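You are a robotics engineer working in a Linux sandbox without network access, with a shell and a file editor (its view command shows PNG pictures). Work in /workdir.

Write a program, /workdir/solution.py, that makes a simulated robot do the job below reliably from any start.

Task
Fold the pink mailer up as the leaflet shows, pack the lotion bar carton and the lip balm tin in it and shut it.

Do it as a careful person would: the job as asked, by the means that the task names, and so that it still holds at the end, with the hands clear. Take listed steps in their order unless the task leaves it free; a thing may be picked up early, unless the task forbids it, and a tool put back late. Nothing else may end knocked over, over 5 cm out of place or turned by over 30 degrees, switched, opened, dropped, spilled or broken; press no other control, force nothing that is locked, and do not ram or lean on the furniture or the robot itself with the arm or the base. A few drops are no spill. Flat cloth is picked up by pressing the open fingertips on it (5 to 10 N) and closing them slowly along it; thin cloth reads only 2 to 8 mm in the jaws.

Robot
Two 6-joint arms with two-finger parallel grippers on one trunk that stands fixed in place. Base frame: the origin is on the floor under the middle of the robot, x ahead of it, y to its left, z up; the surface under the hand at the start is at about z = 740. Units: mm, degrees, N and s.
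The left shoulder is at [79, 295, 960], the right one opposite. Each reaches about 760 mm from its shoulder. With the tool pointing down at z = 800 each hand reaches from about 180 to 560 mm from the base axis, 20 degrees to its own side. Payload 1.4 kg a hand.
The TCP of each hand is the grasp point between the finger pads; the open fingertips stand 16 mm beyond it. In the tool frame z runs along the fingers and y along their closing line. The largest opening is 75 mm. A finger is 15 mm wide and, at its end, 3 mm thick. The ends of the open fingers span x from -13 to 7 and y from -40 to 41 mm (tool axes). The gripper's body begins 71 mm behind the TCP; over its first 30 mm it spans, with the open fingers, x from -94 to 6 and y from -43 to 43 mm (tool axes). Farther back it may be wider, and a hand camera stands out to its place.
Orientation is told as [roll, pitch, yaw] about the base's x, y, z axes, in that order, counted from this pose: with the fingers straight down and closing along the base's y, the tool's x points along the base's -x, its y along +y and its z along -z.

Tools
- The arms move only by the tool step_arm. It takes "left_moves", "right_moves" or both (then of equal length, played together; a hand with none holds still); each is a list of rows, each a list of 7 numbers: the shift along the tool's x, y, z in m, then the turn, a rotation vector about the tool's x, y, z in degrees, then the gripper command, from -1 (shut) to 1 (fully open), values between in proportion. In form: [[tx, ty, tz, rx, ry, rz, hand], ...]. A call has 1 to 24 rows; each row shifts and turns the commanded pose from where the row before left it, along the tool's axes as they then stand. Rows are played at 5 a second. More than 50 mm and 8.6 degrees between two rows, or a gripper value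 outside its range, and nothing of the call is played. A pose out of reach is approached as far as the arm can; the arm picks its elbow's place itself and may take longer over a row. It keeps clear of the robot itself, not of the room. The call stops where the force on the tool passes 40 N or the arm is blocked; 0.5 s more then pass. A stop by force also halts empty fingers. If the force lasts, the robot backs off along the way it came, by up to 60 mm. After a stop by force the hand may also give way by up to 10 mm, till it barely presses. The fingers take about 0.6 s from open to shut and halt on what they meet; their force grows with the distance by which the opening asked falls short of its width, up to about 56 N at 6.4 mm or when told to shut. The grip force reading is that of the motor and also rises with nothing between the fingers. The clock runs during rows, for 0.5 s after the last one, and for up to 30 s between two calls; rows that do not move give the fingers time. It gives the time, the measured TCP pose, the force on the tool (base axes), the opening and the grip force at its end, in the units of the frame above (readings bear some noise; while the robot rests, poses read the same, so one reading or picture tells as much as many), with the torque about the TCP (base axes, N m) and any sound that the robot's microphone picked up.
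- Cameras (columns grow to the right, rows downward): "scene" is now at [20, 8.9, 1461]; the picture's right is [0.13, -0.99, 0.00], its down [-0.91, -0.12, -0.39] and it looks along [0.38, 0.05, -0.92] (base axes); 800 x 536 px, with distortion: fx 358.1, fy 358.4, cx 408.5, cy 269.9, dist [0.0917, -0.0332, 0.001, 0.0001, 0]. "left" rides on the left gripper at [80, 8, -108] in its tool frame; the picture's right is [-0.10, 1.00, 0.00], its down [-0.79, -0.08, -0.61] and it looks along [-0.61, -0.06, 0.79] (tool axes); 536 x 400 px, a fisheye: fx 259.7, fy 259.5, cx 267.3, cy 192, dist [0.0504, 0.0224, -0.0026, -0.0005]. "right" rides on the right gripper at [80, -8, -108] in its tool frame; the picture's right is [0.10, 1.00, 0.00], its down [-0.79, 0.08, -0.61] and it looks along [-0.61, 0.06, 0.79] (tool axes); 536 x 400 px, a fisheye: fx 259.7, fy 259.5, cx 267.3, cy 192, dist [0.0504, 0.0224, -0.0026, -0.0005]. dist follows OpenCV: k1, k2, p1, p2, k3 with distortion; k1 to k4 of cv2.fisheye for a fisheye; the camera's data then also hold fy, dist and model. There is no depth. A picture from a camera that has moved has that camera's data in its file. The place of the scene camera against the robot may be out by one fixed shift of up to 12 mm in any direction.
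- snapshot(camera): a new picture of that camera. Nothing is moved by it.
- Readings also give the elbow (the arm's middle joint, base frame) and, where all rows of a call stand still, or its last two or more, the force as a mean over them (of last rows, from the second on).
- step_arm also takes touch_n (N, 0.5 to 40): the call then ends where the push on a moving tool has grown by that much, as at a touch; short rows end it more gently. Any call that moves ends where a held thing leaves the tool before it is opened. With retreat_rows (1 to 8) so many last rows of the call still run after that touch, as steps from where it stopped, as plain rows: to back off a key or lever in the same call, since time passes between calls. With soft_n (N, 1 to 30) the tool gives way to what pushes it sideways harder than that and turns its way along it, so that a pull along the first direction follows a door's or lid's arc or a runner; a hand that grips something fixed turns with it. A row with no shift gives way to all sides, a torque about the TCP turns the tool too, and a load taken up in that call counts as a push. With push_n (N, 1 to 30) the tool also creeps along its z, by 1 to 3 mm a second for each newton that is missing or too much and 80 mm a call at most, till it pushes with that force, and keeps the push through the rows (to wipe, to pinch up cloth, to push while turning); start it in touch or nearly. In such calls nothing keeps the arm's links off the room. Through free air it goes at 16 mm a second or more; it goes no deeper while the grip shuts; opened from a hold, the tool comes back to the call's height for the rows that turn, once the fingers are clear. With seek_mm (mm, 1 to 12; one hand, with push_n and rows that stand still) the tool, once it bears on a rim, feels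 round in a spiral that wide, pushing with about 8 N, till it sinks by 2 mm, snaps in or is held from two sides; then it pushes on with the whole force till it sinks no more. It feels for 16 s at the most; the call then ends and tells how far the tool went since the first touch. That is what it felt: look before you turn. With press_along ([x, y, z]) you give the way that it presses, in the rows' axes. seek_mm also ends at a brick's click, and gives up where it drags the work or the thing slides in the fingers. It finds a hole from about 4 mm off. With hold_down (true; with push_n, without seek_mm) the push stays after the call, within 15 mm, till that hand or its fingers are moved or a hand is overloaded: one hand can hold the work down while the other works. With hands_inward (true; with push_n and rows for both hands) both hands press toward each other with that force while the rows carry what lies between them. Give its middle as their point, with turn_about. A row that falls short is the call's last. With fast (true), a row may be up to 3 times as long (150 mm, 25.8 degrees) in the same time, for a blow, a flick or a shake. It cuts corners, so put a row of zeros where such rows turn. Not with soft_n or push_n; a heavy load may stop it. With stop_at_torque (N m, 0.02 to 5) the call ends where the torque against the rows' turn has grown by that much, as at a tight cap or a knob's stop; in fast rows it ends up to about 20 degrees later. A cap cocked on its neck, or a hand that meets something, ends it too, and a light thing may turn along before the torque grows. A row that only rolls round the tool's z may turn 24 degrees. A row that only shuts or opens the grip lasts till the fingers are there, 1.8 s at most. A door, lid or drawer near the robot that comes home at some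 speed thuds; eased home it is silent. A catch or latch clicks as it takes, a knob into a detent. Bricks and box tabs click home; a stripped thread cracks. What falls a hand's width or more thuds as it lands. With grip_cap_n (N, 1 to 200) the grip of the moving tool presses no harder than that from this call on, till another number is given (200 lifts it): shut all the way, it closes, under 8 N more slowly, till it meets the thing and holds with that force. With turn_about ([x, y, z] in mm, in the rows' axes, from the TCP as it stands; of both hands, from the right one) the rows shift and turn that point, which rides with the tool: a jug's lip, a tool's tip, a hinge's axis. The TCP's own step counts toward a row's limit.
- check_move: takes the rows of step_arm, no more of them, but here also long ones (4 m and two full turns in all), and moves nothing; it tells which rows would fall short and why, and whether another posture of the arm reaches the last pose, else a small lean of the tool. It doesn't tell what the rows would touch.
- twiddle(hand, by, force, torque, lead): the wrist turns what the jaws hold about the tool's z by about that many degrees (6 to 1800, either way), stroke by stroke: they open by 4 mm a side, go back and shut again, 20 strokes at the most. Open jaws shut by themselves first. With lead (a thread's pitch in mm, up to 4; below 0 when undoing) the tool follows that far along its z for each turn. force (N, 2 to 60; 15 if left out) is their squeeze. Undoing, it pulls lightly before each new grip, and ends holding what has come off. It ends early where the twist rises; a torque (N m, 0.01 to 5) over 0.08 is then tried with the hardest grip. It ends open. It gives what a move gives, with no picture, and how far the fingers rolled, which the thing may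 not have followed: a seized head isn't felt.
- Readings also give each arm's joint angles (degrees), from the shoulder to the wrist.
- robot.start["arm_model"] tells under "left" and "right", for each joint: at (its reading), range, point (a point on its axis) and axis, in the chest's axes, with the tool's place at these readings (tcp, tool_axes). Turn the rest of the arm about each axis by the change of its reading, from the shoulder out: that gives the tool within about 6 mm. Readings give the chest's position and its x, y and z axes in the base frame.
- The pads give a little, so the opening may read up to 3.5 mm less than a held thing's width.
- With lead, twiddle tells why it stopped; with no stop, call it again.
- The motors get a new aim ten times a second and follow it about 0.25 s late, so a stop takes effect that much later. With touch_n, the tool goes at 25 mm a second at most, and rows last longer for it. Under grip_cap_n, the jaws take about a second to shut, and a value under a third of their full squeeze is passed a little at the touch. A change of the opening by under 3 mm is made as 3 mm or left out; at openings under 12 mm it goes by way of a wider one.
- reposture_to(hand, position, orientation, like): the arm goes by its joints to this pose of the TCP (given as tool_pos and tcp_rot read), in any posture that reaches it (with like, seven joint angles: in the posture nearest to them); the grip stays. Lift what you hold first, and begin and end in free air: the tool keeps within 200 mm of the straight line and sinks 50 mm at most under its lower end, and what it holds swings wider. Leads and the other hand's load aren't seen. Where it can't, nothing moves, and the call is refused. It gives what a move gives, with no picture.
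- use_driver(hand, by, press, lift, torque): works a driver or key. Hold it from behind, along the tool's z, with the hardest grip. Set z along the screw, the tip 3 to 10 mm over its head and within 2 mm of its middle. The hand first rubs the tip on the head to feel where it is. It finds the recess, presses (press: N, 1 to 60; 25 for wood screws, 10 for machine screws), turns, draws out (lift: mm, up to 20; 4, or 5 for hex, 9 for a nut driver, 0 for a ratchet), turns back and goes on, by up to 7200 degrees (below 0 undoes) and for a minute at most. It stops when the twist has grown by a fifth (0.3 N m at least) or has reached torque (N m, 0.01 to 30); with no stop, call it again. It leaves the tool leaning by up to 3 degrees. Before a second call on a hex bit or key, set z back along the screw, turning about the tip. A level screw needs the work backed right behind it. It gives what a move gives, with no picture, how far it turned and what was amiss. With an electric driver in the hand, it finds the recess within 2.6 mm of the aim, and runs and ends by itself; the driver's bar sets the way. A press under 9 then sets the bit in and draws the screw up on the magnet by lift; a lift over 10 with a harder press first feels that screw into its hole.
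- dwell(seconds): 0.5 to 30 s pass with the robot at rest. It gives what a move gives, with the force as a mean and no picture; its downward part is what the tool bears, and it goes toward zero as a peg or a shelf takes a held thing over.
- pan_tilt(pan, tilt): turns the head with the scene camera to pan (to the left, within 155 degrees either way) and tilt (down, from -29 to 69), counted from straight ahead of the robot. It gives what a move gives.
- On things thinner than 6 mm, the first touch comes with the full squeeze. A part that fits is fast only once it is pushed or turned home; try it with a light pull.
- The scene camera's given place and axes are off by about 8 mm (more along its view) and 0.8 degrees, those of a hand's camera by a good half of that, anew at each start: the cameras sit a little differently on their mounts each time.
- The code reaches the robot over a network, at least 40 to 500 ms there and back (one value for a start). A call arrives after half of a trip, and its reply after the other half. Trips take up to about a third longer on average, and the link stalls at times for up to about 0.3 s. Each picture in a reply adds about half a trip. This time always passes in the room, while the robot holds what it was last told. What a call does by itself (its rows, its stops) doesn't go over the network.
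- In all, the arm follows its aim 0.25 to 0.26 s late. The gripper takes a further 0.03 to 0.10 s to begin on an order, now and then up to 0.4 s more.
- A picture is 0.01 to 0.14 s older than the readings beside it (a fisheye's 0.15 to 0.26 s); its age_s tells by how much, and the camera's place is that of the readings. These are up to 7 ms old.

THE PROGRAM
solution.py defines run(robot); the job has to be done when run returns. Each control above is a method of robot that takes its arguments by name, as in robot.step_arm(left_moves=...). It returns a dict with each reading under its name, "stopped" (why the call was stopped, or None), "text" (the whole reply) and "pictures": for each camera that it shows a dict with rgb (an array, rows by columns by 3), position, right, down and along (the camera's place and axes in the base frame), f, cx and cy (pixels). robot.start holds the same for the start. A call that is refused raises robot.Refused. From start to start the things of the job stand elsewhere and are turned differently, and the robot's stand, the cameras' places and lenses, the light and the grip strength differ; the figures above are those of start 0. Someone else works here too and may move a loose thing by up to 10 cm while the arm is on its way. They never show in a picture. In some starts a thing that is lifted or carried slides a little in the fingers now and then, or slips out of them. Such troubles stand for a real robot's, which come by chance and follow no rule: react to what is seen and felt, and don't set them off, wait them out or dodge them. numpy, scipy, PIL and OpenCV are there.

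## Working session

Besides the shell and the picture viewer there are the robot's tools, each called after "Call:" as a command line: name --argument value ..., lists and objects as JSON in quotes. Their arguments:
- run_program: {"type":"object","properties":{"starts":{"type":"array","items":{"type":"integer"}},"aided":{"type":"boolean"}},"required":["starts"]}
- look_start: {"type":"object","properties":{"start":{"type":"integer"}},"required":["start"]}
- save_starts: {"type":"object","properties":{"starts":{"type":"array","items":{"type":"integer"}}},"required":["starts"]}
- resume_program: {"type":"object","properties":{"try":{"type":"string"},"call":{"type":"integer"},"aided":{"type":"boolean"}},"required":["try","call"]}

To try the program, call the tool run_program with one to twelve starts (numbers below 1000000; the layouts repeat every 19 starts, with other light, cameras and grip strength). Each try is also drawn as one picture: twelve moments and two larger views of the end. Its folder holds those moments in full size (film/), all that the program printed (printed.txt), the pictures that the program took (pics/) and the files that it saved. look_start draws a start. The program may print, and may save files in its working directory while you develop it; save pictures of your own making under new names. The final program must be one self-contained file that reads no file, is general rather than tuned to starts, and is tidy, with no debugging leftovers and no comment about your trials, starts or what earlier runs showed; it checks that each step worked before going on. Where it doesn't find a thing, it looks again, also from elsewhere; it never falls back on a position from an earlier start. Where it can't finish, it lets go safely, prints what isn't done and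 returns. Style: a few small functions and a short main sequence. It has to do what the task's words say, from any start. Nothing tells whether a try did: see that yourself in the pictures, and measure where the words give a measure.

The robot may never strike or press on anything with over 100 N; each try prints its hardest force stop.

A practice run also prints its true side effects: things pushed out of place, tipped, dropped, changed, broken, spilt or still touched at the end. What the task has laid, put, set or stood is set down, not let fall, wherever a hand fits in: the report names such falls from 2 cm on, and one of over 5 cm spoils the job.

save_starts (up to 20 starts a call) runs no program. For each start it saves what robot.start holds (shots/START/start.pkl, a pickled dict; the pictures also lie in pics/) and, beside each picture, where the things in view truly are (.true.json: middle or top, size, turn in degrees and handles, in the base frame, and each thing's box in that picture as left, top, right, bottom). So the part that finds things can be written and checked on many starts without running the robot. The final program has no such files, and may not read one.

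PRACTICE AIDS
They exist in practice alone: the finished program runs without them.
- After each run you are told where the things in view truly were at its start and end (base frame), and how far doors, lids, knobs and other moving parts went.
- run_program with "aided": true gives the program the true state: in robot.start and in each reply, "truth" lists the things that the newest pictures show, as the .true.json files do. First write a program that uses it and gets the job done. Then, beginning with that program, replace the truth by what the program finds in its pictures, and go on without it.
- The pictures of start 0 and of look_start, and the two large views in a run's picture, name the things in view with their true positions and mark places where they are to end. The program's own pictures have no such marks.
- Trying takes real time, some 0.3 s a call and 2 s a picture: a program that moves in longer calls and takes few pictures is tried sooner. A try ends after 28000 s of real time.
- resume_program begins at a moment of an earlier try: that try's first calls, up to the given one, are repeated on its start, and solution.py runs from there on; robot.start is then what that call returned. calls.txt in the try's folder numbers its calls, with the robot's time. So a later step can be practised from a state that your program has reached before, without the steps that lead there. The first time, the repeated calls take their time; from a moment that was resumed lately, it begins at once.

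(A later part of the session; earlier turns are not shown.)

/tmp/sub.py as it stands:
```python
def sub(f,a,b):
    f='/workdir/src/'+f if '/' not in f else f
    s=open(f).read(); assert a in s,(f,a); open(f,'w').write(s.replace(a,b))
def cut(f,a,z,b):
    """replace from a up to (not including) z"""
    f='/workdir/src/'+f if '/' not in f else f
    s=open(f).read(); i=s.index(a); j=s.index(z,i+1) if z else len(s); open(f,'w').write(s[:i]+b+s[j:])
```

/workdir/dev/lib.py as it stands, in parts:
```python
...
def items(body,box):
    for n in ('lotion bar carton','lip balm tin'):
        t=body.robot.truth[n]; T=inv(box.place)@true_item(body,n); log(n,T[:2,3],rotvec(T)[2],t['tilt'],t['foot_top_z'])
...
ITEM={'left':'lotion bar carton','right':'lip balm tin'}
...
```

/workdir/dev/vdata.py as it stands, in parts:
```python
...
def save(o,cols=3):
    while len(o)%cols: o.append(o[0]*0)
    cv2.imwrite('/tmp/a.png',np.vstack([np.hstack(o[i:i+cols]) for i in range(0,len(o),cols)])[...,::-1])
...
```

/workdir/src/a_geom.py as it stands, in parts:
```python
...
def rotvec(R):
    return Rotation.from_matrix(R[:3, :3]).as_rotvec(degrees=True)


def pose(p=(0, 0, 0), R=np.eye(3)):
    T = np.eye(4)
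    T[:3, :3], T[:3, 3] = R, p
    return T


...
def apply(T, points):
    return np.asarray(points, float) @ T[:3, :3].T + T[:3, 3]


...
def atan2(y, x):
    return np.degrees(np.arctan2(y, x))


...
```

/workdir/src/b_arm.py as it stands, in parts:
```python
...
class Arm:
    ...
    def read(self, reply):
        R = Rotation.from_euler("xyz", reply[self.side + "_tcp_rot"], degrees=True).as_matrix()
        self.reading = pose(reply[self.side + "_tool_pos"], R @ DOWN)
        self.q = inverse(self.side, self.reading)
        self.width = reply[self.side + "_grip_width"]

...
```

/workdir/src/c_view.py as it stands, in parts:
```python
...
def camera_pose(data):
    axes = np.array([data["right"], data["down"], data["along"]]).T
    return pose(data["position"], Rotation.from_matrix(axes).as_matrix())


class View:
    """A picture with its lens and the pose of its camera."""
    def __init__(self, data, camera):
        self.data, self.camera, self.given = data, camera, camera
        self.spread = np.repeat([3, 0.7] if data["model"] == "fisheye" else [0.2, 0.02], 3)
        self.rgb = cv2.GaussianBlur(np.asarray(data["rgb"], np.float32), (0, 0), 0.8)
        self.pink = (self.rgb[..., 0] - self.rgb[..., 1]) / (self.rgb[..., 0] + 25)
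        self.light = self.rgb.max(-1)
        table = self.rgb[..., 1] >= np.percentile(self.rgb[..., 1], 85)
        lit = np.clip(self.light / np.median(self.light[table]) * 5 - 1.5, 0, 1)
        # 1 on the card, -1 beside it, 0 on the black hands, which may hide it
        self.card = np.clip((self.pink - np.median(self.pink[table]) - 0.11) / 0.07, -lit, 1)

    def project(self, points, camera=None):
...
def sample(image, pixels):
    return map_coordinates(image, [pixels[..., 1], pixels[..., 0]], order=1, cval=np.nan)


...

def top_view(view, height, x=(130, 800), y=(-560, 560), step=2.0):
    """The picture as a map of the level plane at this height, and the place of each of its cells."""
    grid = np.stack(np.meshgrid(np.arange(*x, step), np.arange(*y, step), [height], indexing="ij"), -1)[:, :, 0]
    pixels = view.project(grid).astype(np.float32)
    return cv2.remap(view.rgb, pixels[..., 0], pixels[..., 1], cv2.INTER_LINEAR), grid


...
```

View /tmp/a.png

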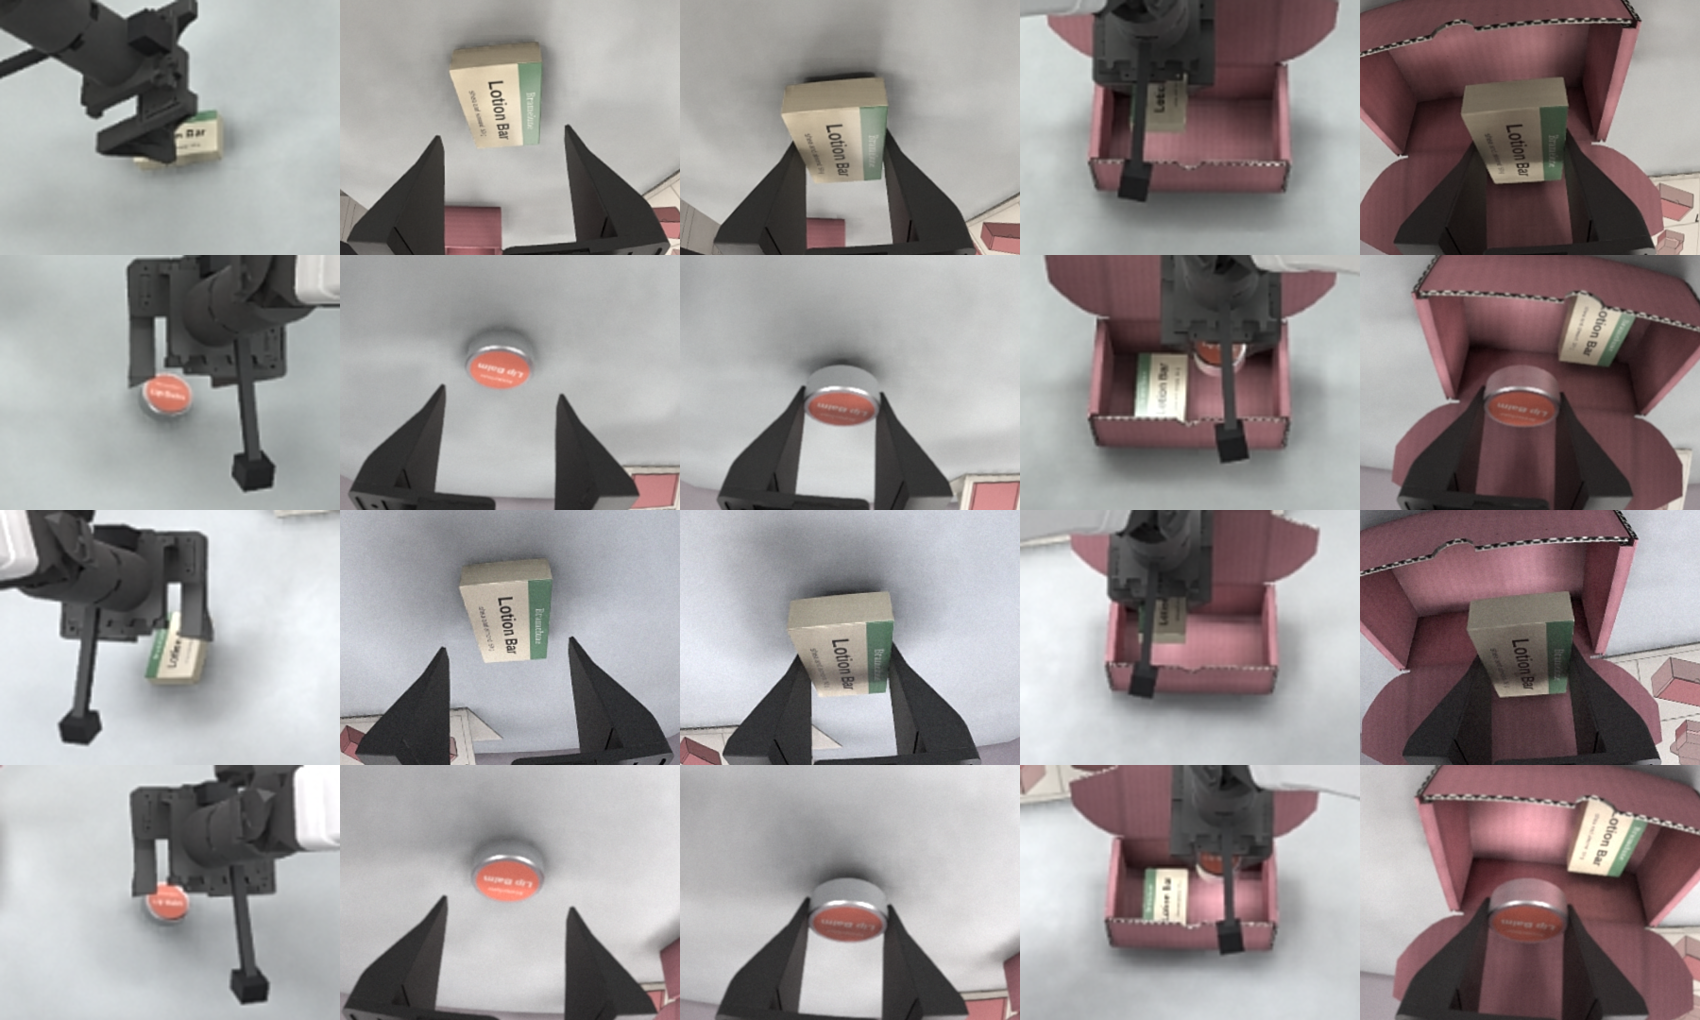

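```bash
cd /workdir; cat > src/g2_items.py <<'E'


# ---------------------------------------------------------------- finding the items

# The item of each hand: name, height, and the least and most size of its coloured mark.
ITEMS = {"left": ("lotion bar carton", 19, (7, 62), (21, 92)), "right": ("lip balm tin", 17, (32, 35), (48, 52))}


def spot_item(view, side, floor=TABLE):
    """Pose of the carton, by its green stripe, or of the tin, by its orange label; None if the view doesn't show it."""
    _, height, least, most = ITEMS[side]
    image, grid = top_view(view, floor + height, x=(150, 760), y=(-560, 560), step=1.0)
    r, g, b = np.moveaxis(image * view.white.mean() / view.white, -1, 0)
    colour, levels = ((g - r) / (g + 25), (0.12, 0.08, 0.18)) if side == "left" else ((r + g - 2 * b) / (r + 25), (0.36, 0.45, 0.28))
    for level in levels:
        mask = cv2.morphologyEx(np.uint8(colour > level), cv2.MORPH_CLOSE, np.ones((5, 5)))
        mask = cv2.morphologyEx(mask, cv2.MORPH_OPEN, np.ones((3, 3)))
        for blob in sorted(cv2.findContours(mask.T.copy(), cv2.RETR_EXTERNAL, cv2.CHAIN_APPROX_NONE)[0], key=len, reverse=True):
            size, m = np.sort(cv2.minAreaRect(blob)[1]), cv2.moments(blob)
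            if (size < least).any() or (size > most).any() or m["m00"] < 0.62 * size.prod():
                continue
            mark = pose([*grid[0, 0, :2] + np.array([m["m10"], m["m01"]]) / m["m00"], floor])
            if side == "right":
                return mark
            mark = mark @ pose(R=rot(z=atan2(2 * m["mu11"], m["mu20"] - m["mu02"]) / 2))
            sides = [mark @ pose([0, y, 0]) for y in (-17.5, 17.5)]
            cream = cv2.blur((g - b) / (g + 25), (15, 15))
            return max(sides, key=lambda T: np.nan_to_num(sample(cream.T, (T[:2, 3] - grid[0, 0, :2])[None]))[0])
    return None
E
cat > /tmp/ed.py <<'E'
exec(open('/tmp/sub.py').read())
sub('c_view.py','''        lit = np.clip(self.light / np.median(self.light[table]) * 5 - 1.5, 0, 1)
''','''        self.white = np.median(self.rgb[table], axis=0)
        lit = np.clip(self.light / self.white.max() * 5 - 1.5, 0, 1)
''')
sub('c_view.py','def top_view(view, height, x=(130, 800), y=(-560, 560), step=2.0):','def top_view(view, height, x, y, step):')
E
python3 /tmp/ed.py
cat > /tmp/v3.py <<'E'
import sys; sys.path.insert(0,'/workdir/dev')
from vdata import *
from collections import defaultdict
R=defaultdict(list); miss=defaultdict(list)
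for d in sorted(glob.glob('runs/'+sys.argv[1])):
    if not os.path.exists(d+'/cal.pkl'): continue
    to=pickle.load(open(d+'/cal.pkl','rb'))[1]['to_mine']; TT={}
    for f in sorted(glob.glob(d+'/v*.pkl')):
        _,tag,cam=os.path.basename(f)[:-4].split('_')
        if not re.search('flat|room|hover|packed',tag) or (tag=='hover')==(cam=='scene'): continue
        data,c,_,T,*_=pickle.load(open(f,'rb')); v=View(data,c); TT.update(T)
        for s in SIDE:
            if ITEM[s] not in TT or cam==OTHER[s] or (tag=='leftpacked' and s=='right'): continue
            t=TT[ITEM[s]]; true=to@pose([*t['centre'][:2],740],rot(z=t['yaw'])); got=spot_item(v,s,743 if 'packed' in tag else 740)
            if got is None: miss[s,tag].append(d[-11:]); continue
            R[s,tag].append([*(got-true)[:2,3],(rotvec(inv(true)@got)[2]+90)%180-90 if s=='left' else 0])
for k,v in R.items(): v=np.array(v); print(k,len(v),v.mean(0),v.std(0),abs(v).max(0),miss[k])
E
python3 /tmp/v3.py '07[5-9]*'; python3 - <<'E'
import glob,re
seen={}
for f in sorted(glob.glob('/workdir/runs/*/out.txt')):
    t=open(f).read(); a=re.search(r'^flat .*?\[([-\d.]+), ([-\d.]+)',t,re.M); b=re.search(r'^(held|lifted) .*?\[([-\d.]+), ([-\d.]+)',t,re.M)
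    if a and b: seen[f.split('start')[1].split('/')[0]]=round(abs(float(a[1])-float(b[2]))+abs(float(a[2])-float(b[3])))
print(seen)
E
```

```text
('right', 'flat') 35 [ 0.6 -0.1  0. ] [1.1 0.7 0. ] [2.5 1.5 0. ] ['076_start19', '077_start19', '079_start19']
('left', 'room') 36 [ 0.5  0.3 -0.1] [1.  0.9 0.3] [2.1 2.1 1. ] ['076_start26', '076_start33']
('right', 'room') 34 [ 0.6 -0.   0. ] [1.2 0.6 0. ] [2.5 1.6 0. ] ['076_start19', '076_start33', '077_start19', '079_start19']
('left', 'flat') 32 [ 1.   0.3 -0.2] [1.3 1.4 0.3] [2.8 3.8 0.6] ['075_start19', '076_start19', '076_start33', '077_start19', '078_start19', '079_start19']
('right', 'rightpacked') 4 [ 2.6 -0.   0. ] [2.7 0.8 0. ] [7.1 1.2 0. ] ['078_start28', '079_start19', '079_start35']
('left', 'hover') 7 [ 2.3  2.  -0.7] [1.  2.1 0.7] [3.6 4.6 2.1] []
('right', 'hover') 6 [ 1.  -2.4  0. ] [1.2 1.2 0. ] [2.8 4.4 0. ] []
{'0': 1, '7': 1, '19': 0, '20': 1, '22': 0, '24': 0, '27': 0, '29': 1, '31': 0, '34': 0, '21': 0, '23': 0, '25': 0, '26': 0, '28': 0, '33': 0, '35': 0, '36': 0}
```

```bash
cd /workdir; python3 - <<'E'
import sys; sys.path.insert(0,'/workdir/dev')
from vdata import *
o=[]
for r,tag,s in (('076_start33','flat','left'),('076_start33','room','right'),('076_start26','room','left'),('079_start19','flat','right'),('079_start19','rightpacked','right'),('079_start35','rightpacked','right'),('079_start36','rightpacked','left'),('078_start27','rightpacked','left')):
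    f=glob.glob(f'runs/{r}/v*_{tag}_scene.pkl')[0]; data,cam,box,T,H=pickle.load(open(f,'rb')); v=View(data,cam)
    to=pickle.load(open(f'runs/{r}/cal.pkl','rb'))[1]['to_mine']
    p=apply(to,T[ITEM[s]]['centre']) if ITEM[s] in T else [420,320*SIDE[s],750]
    x,y=v.project(np.array(p,float)).astype(int); sl=np.s_[y-30:y+30,x-40:x+40]
    R,G,B=np.moveaxis((v.rgb*v.white.mean()/v.white)[sl],-1,0)
    ims=[data['rgb'][sl]]+[cv2.applyColorMap(np.uint8(np.clip(c,0,1)*255),cv2.COLORMAP_JET)[...,::-1] for c in ((G-R)/(G+25)*2.5,(R+G-2*B)/(R+25))]
    o.append(np.vstack([cv2.resize(i,(200,150),interpolation=cv2.INTER_NEAREST) for i in ims]))
save(o,8)
E
```

```text
(no output)
```

View /tmp/a.png

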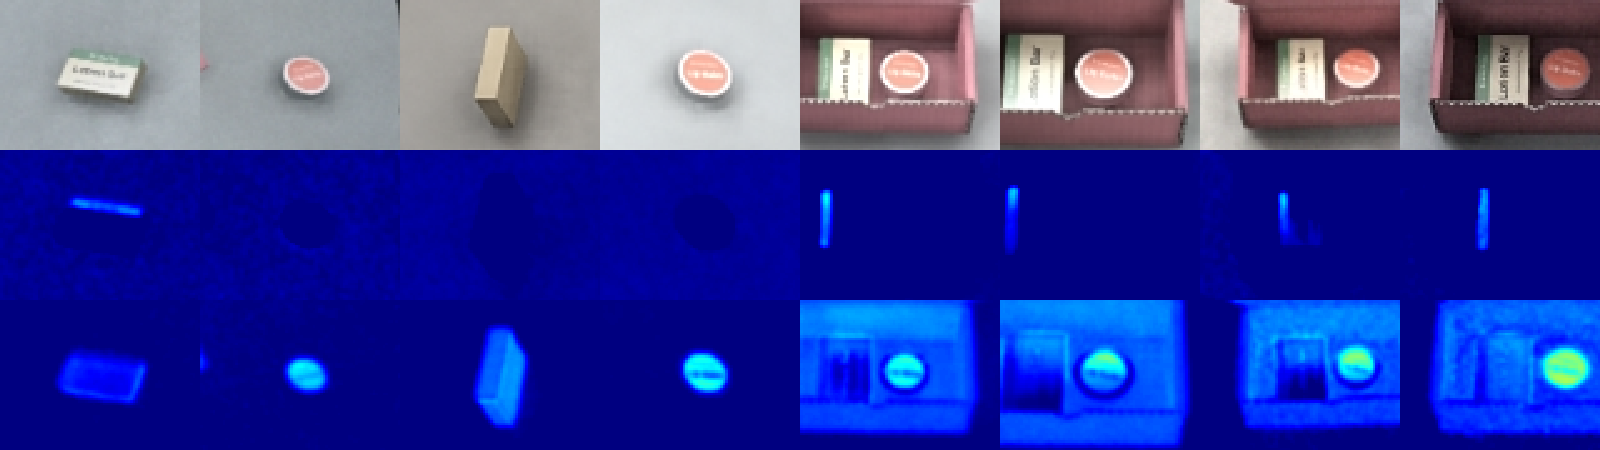

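```bash
cd /workdir; cat > src/g2_items.py <<'E'


# ---------------------------------------------------------------- finding the items

def marks(colour, levels, least, most):
    """Poses, in cells of this map, of the compact patches that have a fitting size at one of the levels."""
    for level in levels:
        mask = cv2.morphologyEx(np.uint8(colour.T > level).copy(), cv2.MORPH_OPEN, np.ones((4, 4)))
        mask = cv2.morphologyEx(mask, cv2.MORPH_CLOSE, np.ones((7, 7)))
        for patch in cv2.findContours(mask, cv2.RETR_LIST, cv2.CHAIN_APPROX_SIMPLE)[0]:
            size, m = np.sort(cv2.minAreaRect(patch)[1]), cv2.moments(cv2.convexHull(patch))
            if (size >= least).all() and (size <= most).all() and -cv2.contourArea(patch, True) > 0.6 * size.prod():
                turn = rot(z=atan2(2 * m["mu11"], m["mu20"] - m["mu02"]) / 2)
                yield pose([m["m10"] / m["m00"] - 1, m["m01"] / m["m00"] - 1, 0], turn)


def colour_maps(view, height):
    """Red, green and blue over the table in cells of a millimetre, and the pose of the first cell."""
    image, grid = top_view(view, height, x=(150, 760), y=(-560, 560), step=1.0)
    return (*np.moveaxis(image * view.white.mean() / view.white, -1, 0), pose([*grid[0, 0, :2], TABLE]))


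def around(colour, place):
    return cv2.getRectSubPix(colour, (15, 15), (place[1, 3], place[0, 3])).mean()


def spot_carton(view):
    """Pose of the carton, by the green stripe along its cream top, or None."""
    r, g, b, origin = colour_maps(view, TABLE + 19)
    cream = (g - b) / (g + 25)
    for stripe in marks((g - r) / (g + 25), (0.03, 0.045, 0.07, 0.1, 0.14, 0.2), (6, 48), (19, 86)):
        bare, top = sorted((stripe @ pose([0, y, 0]) for y in (-17.5, 17.5)), key=lambda T: around(cream, T))
        if around(cream, top) > around(cream, bare) + 0.015:
            return origin @ top


def spot_tin(view):
    """Pose of the tin, by its round orange label, or None."""
    r, g, b, origin = colour_maps(view, TABLE + 17)
    for label in marks((r + g - 2 * b) / (r + 25), np.arange(0.14, 0.55, 0.035), (33, 36), (46, 50)):
        if around((g - b) / (r + 25), label) > 0.015 and around((r - g) / (r + 25), label) > 0.12:
            return origin @ pose(label[:3, 3])


ITEMS = {"left": ("lotion bar carton", spot_carton), "right": ("lip balm tin", spot_tin)}
E
sed -i "s/got=spot_item(v,s,743 if 'packed' in tag else 740)/got=ITEMS[s][1](v)/; s/^for k,v in R.items()/print({k:v for k,v in miss.items() if k not in R})\nfor k,v in R.items()/" /tmp/v3.py; python3 /tmp/v3.py '07[5-9]*'
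python3 - <<'E'
import sys; sys.path.insert(0,'/workdir/dev')
from vdata import *
import json
print(sorted(map(int,os.listdir('shots'))))
for k in sorted(map(int,os.listdir('shots'))):
    st=pickle.load(open(f'shots/{k}/start.pkl','rb')); d=st['pictures']['scene']; v=View(d,camera_pose(d))
    T={t['name']:t for t in json.load(open(glob.glob(f'shots/{k}/pics/*scene*.true.json')[0]))['things']}
    for s in SIDE:
        g=ITEMS[s][1](v); t=T.get(ITEM[s])
        if (g is None)!=(t is None) or (t and norm(g[:2,3]-t['centre'][:2])>40): print(k,s,None if g is None else g[:2,3],t and t['centre'],end=' | ')
E
```

```text
{}
('left', 'flat') 37 [ 1.8  0.3 -0.4] [1.6 0.8 0.3] [4.2 2.4 1. ] ['079_start36']
('right', 'flat') 38 [ 0.5 -0.   0. ] [1.1 0.6 0. ] [2.4 1.2 0. ] []
('left', 'room') 33 [ 0.9  0.4 -0. ] [1.3 1.  0.3] [3.  2.2 0.7] ['075_start24', '076_start26', '077_start34', '079_start34', '079_start36']
('right', 'room') 38 [ 0.5 -0.1  0. ] [1.2 0.5 0. ] [2.5 1.5 0. ] []
('left', 'leftpacked') 7 [ 8.2 -0.   0.1] [4.6 0.6 1. ] [15.6  1.   1.8] []
('left', 'rightpacked') 7 [8.7 0.  0.4] [4.7 0.7 1.4] [16.2  1.   2.9] []
('right', 'rightpacked') 7 [3.8 0.2 0. ] [4.1 1.7 0. ] [9.  4.2 0. ] []
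('left', 'hover') 7 [ 3.1  1.9 -0.5] [1.4 1.5 0.3] [5.1 4.1 0.9] []
('right', 'hover') 6 [ 1.4 -2.4  0. ] [1.2 1.2 0. ] [3.2 4.5 0. ] []
[0, 1, 2, 3, 4, 5, 6, 7, 8, 9, 10, 11, 12, 13, 14, 15, 16, 17, 18]
0 left None [354.0, 320.0, 749.0] | 6 left None [503.0, 255.0, 749.0] | 9 right None [448.0, -248.0, 748.0] | 10 right None [450.0, -359.0, 748.0] | 11 left None [417.0, 217.0, 749.0] | 12 left None [442.0, 267.0, 749.0] | 14 left None [443.0, 299.0, 749.0] | 17 left None [500.0, 229.0, 749.0] | 
```

```bash
cd /workdir; python3 - <<'E'
import sys; sys.path.insert(0,'/workdir/dev')
from vdata import *
o=[]
for r,tag in (('079_start36','flat'),('079_start36','room'),('079_start34','room'),('075_start24','room')):
    f=glob.glob(f'runs/{r}/v*_{tag}_scene.pkl')[0]; data,cam,box,T,H=pickle.load(open(f,'rb')); v=View(data,cam)
    to=pickle.load(open(f'runs/{r}/cal.pkl','rb'))[1]['to_mine']
    p=apply(to,T[ITEM['left']]['centre'])
    R,G,B,O=colour_maps(v,759); i,j=np.int32(p[:2]-O[:2,3]); sl=np.s_[i-60:i+60,j-70:j+70]; cream=(G-B)/(G+25)
    for st in marks((G-R)/(G+25),(0.03, 0.045, 0.07, 0.1, 0.14, 0.2), (6, 48), (19, 86)): print(r,[round(float(around(cream,st@pose([0,y,0]))),3) for y in (-30,-17.5,17.5,30)])
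    ims=[np.uint8(np.clip(np.dstack([R,G,B])[sl],0,255))]+[cv2.applyColorMap(np.uint8(np.clip(c[sl],0,1)*255),cv2.COLORMAP_JET)[...,::-1] for c in ((G-R)/(G+25)*4,cream*6)]
    o.append(np.vstack([cv2.resize(i,(210,180),interpolation=cv2.INTER_NEAREST) for i in ims]))
save(o,4)
E
```

```text
079_start36 [0.004, 0.01, -0.004, -0.006]
079_start36 [0.004, 0.009, -0.004, -0.006]
079_start36 [0.002, 0.009, -0.004, -0.008]
079_start36 [0.002, 0.009, -0.004, -0.008]
079_start36 [0.002, 0.009, -0.004, -0.008]
079_start34 [-0.001, 0.044, 0.058, 0.058]
079_start34 [-0.001, 0.044, 0.058, 0.058]
079_start34 [-0.001, 0.044, 0.058, 0.058]
079_start34 [-0.001, 0.044, 0.058, 0.058]
075_start24 [-0.0, 0.028, 0.036, 0.032]
075_start24 [-0.0, 0.028, 0.035, 0.033]
075_start24 [-0.0, 0.025, 0.036, 0.033]
075_start24 [-0.0, 0.028, 0.035, 0.032]
```

View /tmp/a.png

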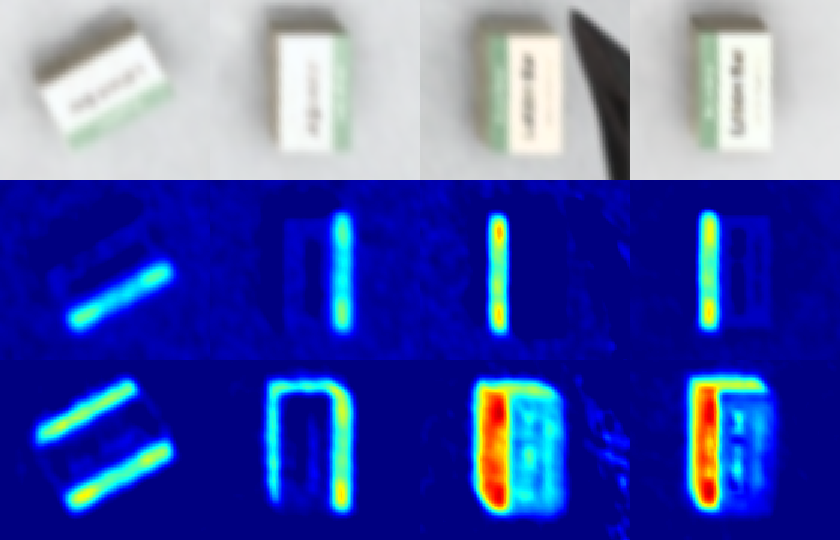

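```bash
cd /workdir && wc -l src/*.py dev/lib.py dev/full.py && cat src/g2_items.py src/h_pack.py src/m_main.py dev/full.py
```

```text
  104 src/a_geom.py
  231 src/b_arm.py
   76 src/c2_box.py
  158 src/c_view.py
  137 src/c_watch.py
   83 src/d_cal.py
   68 src/e_fold.py
  164 src/f_walls.py
   45 src/g2_items.py
  137 src/g_sides.py
   71 src/h_pack.py
  121 src/i_lid.py
  104 src/m_main.py
  135 dev/lib.py
    6 dev/full.py
 1640 total


# ---------------------------------------------------------------- finding the items

def marks(colour, levels, least, most):
    """Poses, in cells of this map, of the compact patches that have a fitting size at one of the levels."""
    for level in levels:
        mask = cv2.morphologyEx(np.uint8(colour.T > level).copy(), cv2.MORPH_OPEN, np.ones((4, 4)))
        mask = cv2.morphologyEx(mask, cv2.MORPH_CLOSE, np.ones((7, 7)))
        for patch in cv2.findContours(mask, cv2.RETR_LIST, cv2.CHAIN_APPROX_SIMPLE)[0]:
            size, m = np.sort(cv2.minAreaRect(patch)[1]), cv2.moments(cv2.convexHull(patch))
            if (size >= least).all() and (size <= most).all() and -cv2.contourArea(patch, True) > 0.6 * size.prod():
                turn = rot(z=atan2(2 * m["mu11"], m["mu20"] - m["mu02"]) / 2)
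                yield pose([m["m10"] / m["m00"] - 1, m["m01"] / m["m00"] - 1, 0], turn)


def colour_maps(view, height):
    """Red, green and blue over the table in cells of a millimetre, and the pose of the first cell."""
    image, grid = top_view(view, height, x=(150, 760), y=(-560, 560), step=1.0)
    return (*np.moveaxis(image * view.white.mean() / view.white, -1, 0), pose([*grid[0, 0, :2], TABLE]))


def around(colour, place):
    return cv2.getRectSubPix(colour, (15, 15), (place[1, 3], place[0, 3])).mean()


def spot_carton(view):
    """Pose of the carton, by the green stripe along its cream top, or None."""
    r, g, b, origin = colour_maps(view, TABLE + 19)
    cream = (g - b) / (g + 25)
    for stripe in marks((g - r) / (g + 25), (0.03, 0.045, 0.07, 0.1, 0.14, 0.2), (6, 48), (19, 86)):
        bare, top = sorted((stripe @ pose([0, y, 0]) for y in (-17.5, 17.5)), key=lambda T: around(cream, T))
        if around(cream, top) > around(cream, bare) + 0.015:
            return origin @ top


def spot_tin(view):
    """Pose of the tin, by its round orange label, or None."""
    r, g, b, origin = colour_maps(view, TABLE + 17)
    for label in marks((r + g - 2 * b) / (r + 25), np.arange(0.14, 0.55, 0.035), (33, 36), (46, 50)):
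        if around((g - b) / (r + 25), label) > 0.015 and around((r - g) / (r + 25), label) > 0.12:
            return origin @ pose(label[:3, 3])


ITEMS = {"left": ("lotion bar carton", spot_carton), "right": ("lip balm tin", spot_tin)}


# ---------------------------------------------------------------- packing

def with_item(place, height, opening=0, pitch=0):
    """The waypoint of a hand round an item; pitched with the fingertips ahead, it reaches farther."""
    return Way(pose(place[:3, 3] + [0, 0, 6 + height], rot(y=-pitch) @ place[:3, :3] @ hand(0, 24)), opening)


def pick(body, side, item):
    """Grip the item that lies at this pose lightly by its sides and lift it a little; gives its pose as the hand has it."""
    arm = body[side]
    item = max((item, item @ pose(R=rot(z=180))), key=lambda T: arm.ease(with_item(T, 20, pitch=8).tip))
    pitch = next((p for p in (0, 3, 6, 9) if arm.ease(with_item(item, 30, pitch=p).tip) > 18), 12)
    beside = [410, 290 * SIDE[side], TABLE]
    body.move(**{side: [with_item(pose(beside), 90, 75), with_item(pose(beside, item[:3, :3]), 50, 75), with_item(item, 30, 75, pitch)]})
    body.settle(side, within=2)
    shot(body, "hover", ("scene", side), item)  # DEV
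    body.move(**{side: with_item(item, pitch / 3, 75, pitch)}, speed=8)
    body.settle(side, within=1.2)
    tell(body, "round %d" % pitch, item, side)  # DEV
    body.cap_grip(side, 9)
    body.move(**{side: with_item(item, pitch / 3, 0, pitch)}, rest=6)
    tell(body, "gripped", item, side)  # DEV
    body.move(**{side: with_item(item, 14, 0, pitch)}, speed=8)
    shot(body, "picked", (side,), item)  # DEV
    return item


def put(body, side, place):
    """Set the held item down at this pose."""
    opening = body[side].width + 8
    body.move(**{side: with_item(place, 8)}, speed=10)
    body.settle(side, within=1.5)
    body.move(**{side: with_item(place, -2)}, speed=3)
    tell(body, "down", place, side)  # DEV
    body.move(**{side: with_item(place, 0, opening)}, rest=2)
    body.cap_grip(side, 200)
    body.move(**{side: with_item(place, 85, opening)}, speed=15, rest=0)


def make_room(body, side, box):
    """Set an item farther aside if it lies where the mailer will be slid and folded."""
    edge = np.concatenate([PANELS[side + " " + name][2] for name in ("front ear", "inner")])
    swept = np.concatenate([apply(between(box.place, box.work, t), np.c_[edge, 0 * edge[:, 0]]) for t in np.linspace(0, 1, 20)])
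    item = place = find_item(body, side)
    room = {"left": 92, "right": 70}[side]
    if norm(swept - item[:3, 3], axis=1).min() > room:
        return
    while norm(swept - place[:3, 3], axis=1).min() < room + 20:
        place = pose([np.clip(440 - place[0, 3], -5, 5), 10 * SIDE[side], 0]) @ place
    item = pick(body, side, item)
    put(body, side, pose(place[:3, 3]))
    body.move(**{side: Way(parked(side), 75)}, speed=35, rest=0)
    tell(body, "room", place, side)  # DEV


def pack(body, side, box):
    """Put this side's item into its half of the box."""
    item = pick(body, side, find_item(body, side))
    beside = [410, 290 * SIDE[side], TABLE]
    inside = box.place @ pose([6, 28 * SIDE[side], 3])
    near = inside @ pose([-15, 150 * SIDE[side], 0])
    body.move(**{side: [with_item(place, 15) for place in (pose(beside, item[:3, :3]), pose(beside), near)]}, speed=15)
    body.move(**{side: [with_item(near, 75), with_item(inside, 75)]}, speed=20)
    tell(body, "over", box.place, side)  # DEV
    body.settle(side, within=2)
    shot(body, "over", ("scene", side), box.place)  # DEV
    put(body, side, inside)
    body.move(**{side: stand_by(side, box)})
    tell(body, "out", box.place, side)  # DEV


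# ---------------------------------------------------------------- the job

def step_back(body, box):
    body.move(**{side: stand_by(side, box) for side in SIDE})


def clear_table(body, box):
    box.work = pose([np.clip(box.place[0, 3] - 8, WORK[0, 3], 445), 0, TABLE])  # its front wall stays on the table
    for side in SIDE:
        make_room(body, side, box)
    watch(body, box, "room")


def fetch(body, box):
    side = box.hand = "left" if rotvec(box.place)[2] >= 0 else "right"
    other = OTHER[side]
    hold(body, other, box, (-12, 30), hand(-65, 33), 75, 23)
    watch(body, box, "held")
    lift_lid(body, side, box)
    watch(body, box, "lifted", side)
    if box.angles["back"] < 5:
        raise Failed("the lid did not come up")
    take_lid(body, side, box)
    let_go(body, other, 40)
    body.move(**{other: Way(parked(other))}, speed=35)
    if body[side].width < 1:
        raise Failed("the lid was not gripped")
    watch(body, box, "taken")
    carry(body, side, box, box.work, 75, 10)
    watch(body, box, "carried")


def long_walls(body, box):
    side, other = box.hand, OTHER[box.hand]
    stand_back(body, side, box)
    watch(body, box, "back", other)
    break_front(body, side, box)
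    carry(body, side, box, WORK, 95, -13)
    release_lid(body, side)
    watch(body, box, "broken", side, other)
    stand_front(body, other, box)
    let_go(body, side)
    step_back(body, box)
    watch(body, box, "front", *SIDE)


def ears(body, box):
    for side in SIDE:
        fold_ears(body, side, box)
        watch(body, box, side + "ears", *SIDE)


def side_walls(body, box):
    for side in SIDE:
        take_front(body, OTHER[side], box)
        watch(body, box, side + "held", side)
        if box.angles["back"] < 85:
            raise_lid(body, side, box)
            body.move(**{side: stand_by(side, box)})
            watch(body, box, "lidup", side)
        if box.angles["back"] < 78:
            raise Failed("the back wall does not stand")
        roll_wall(body, side, box)
        watch(body, box, side + "rolled")
        lock_wall(body, side, box)
        body.move(**{side: stand_by(side, box)})
        release_front(body, OTHER[side], box)
        watch(body, box, side + "wall", *SIDE)


def packing(body, box):
    for side in SIDE:
        pack(body, side, box)
        watch(body, box, side + "packed", side)


def flaps(body, box):
    grip_lid(body, "left", box, CLOSING)
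    watch(body, box, "lidheld", "right")
    fold_tuck(body, "right", box)
    fold_wing(body, "right", box)
    body.move(left=[at_lid("left", box, *row) for row in ((55, 0, 0), (55, 10, 20), (110, 10, 20), (165, 10, 20))], speed=15)
    watch(body, box, "wing")
    fold_wing(body, "left", box)
    for side in SIDE:
        leave_lid(body, side, box)
    watch(body, box, "wings", *SIDE)


def closing(body, box):
    hold_side(body, "left", box)
    crease_lid(body, "right", box)
    body.move(right=stand_by("right", box))
    watch(body, box, "creased", "right")
    shut_lid(body, "right", box)
    let_go(body, "right", 70)
    let_go(body, "left", 40)
    step_back(body, box)
    watch(body, box, "shut", *SIDE)


STEPS = [clear_table, fetch, long_walls, ears, side_walls, packing, flaps, closing]
import sys; sys.path.insert(0,'/workdir/dev')
from lib import *
@quiet
def run(robot):
    body,M=fresh(robot); box=Mailer(M)
    for f in STEPS: f(body,box)
```

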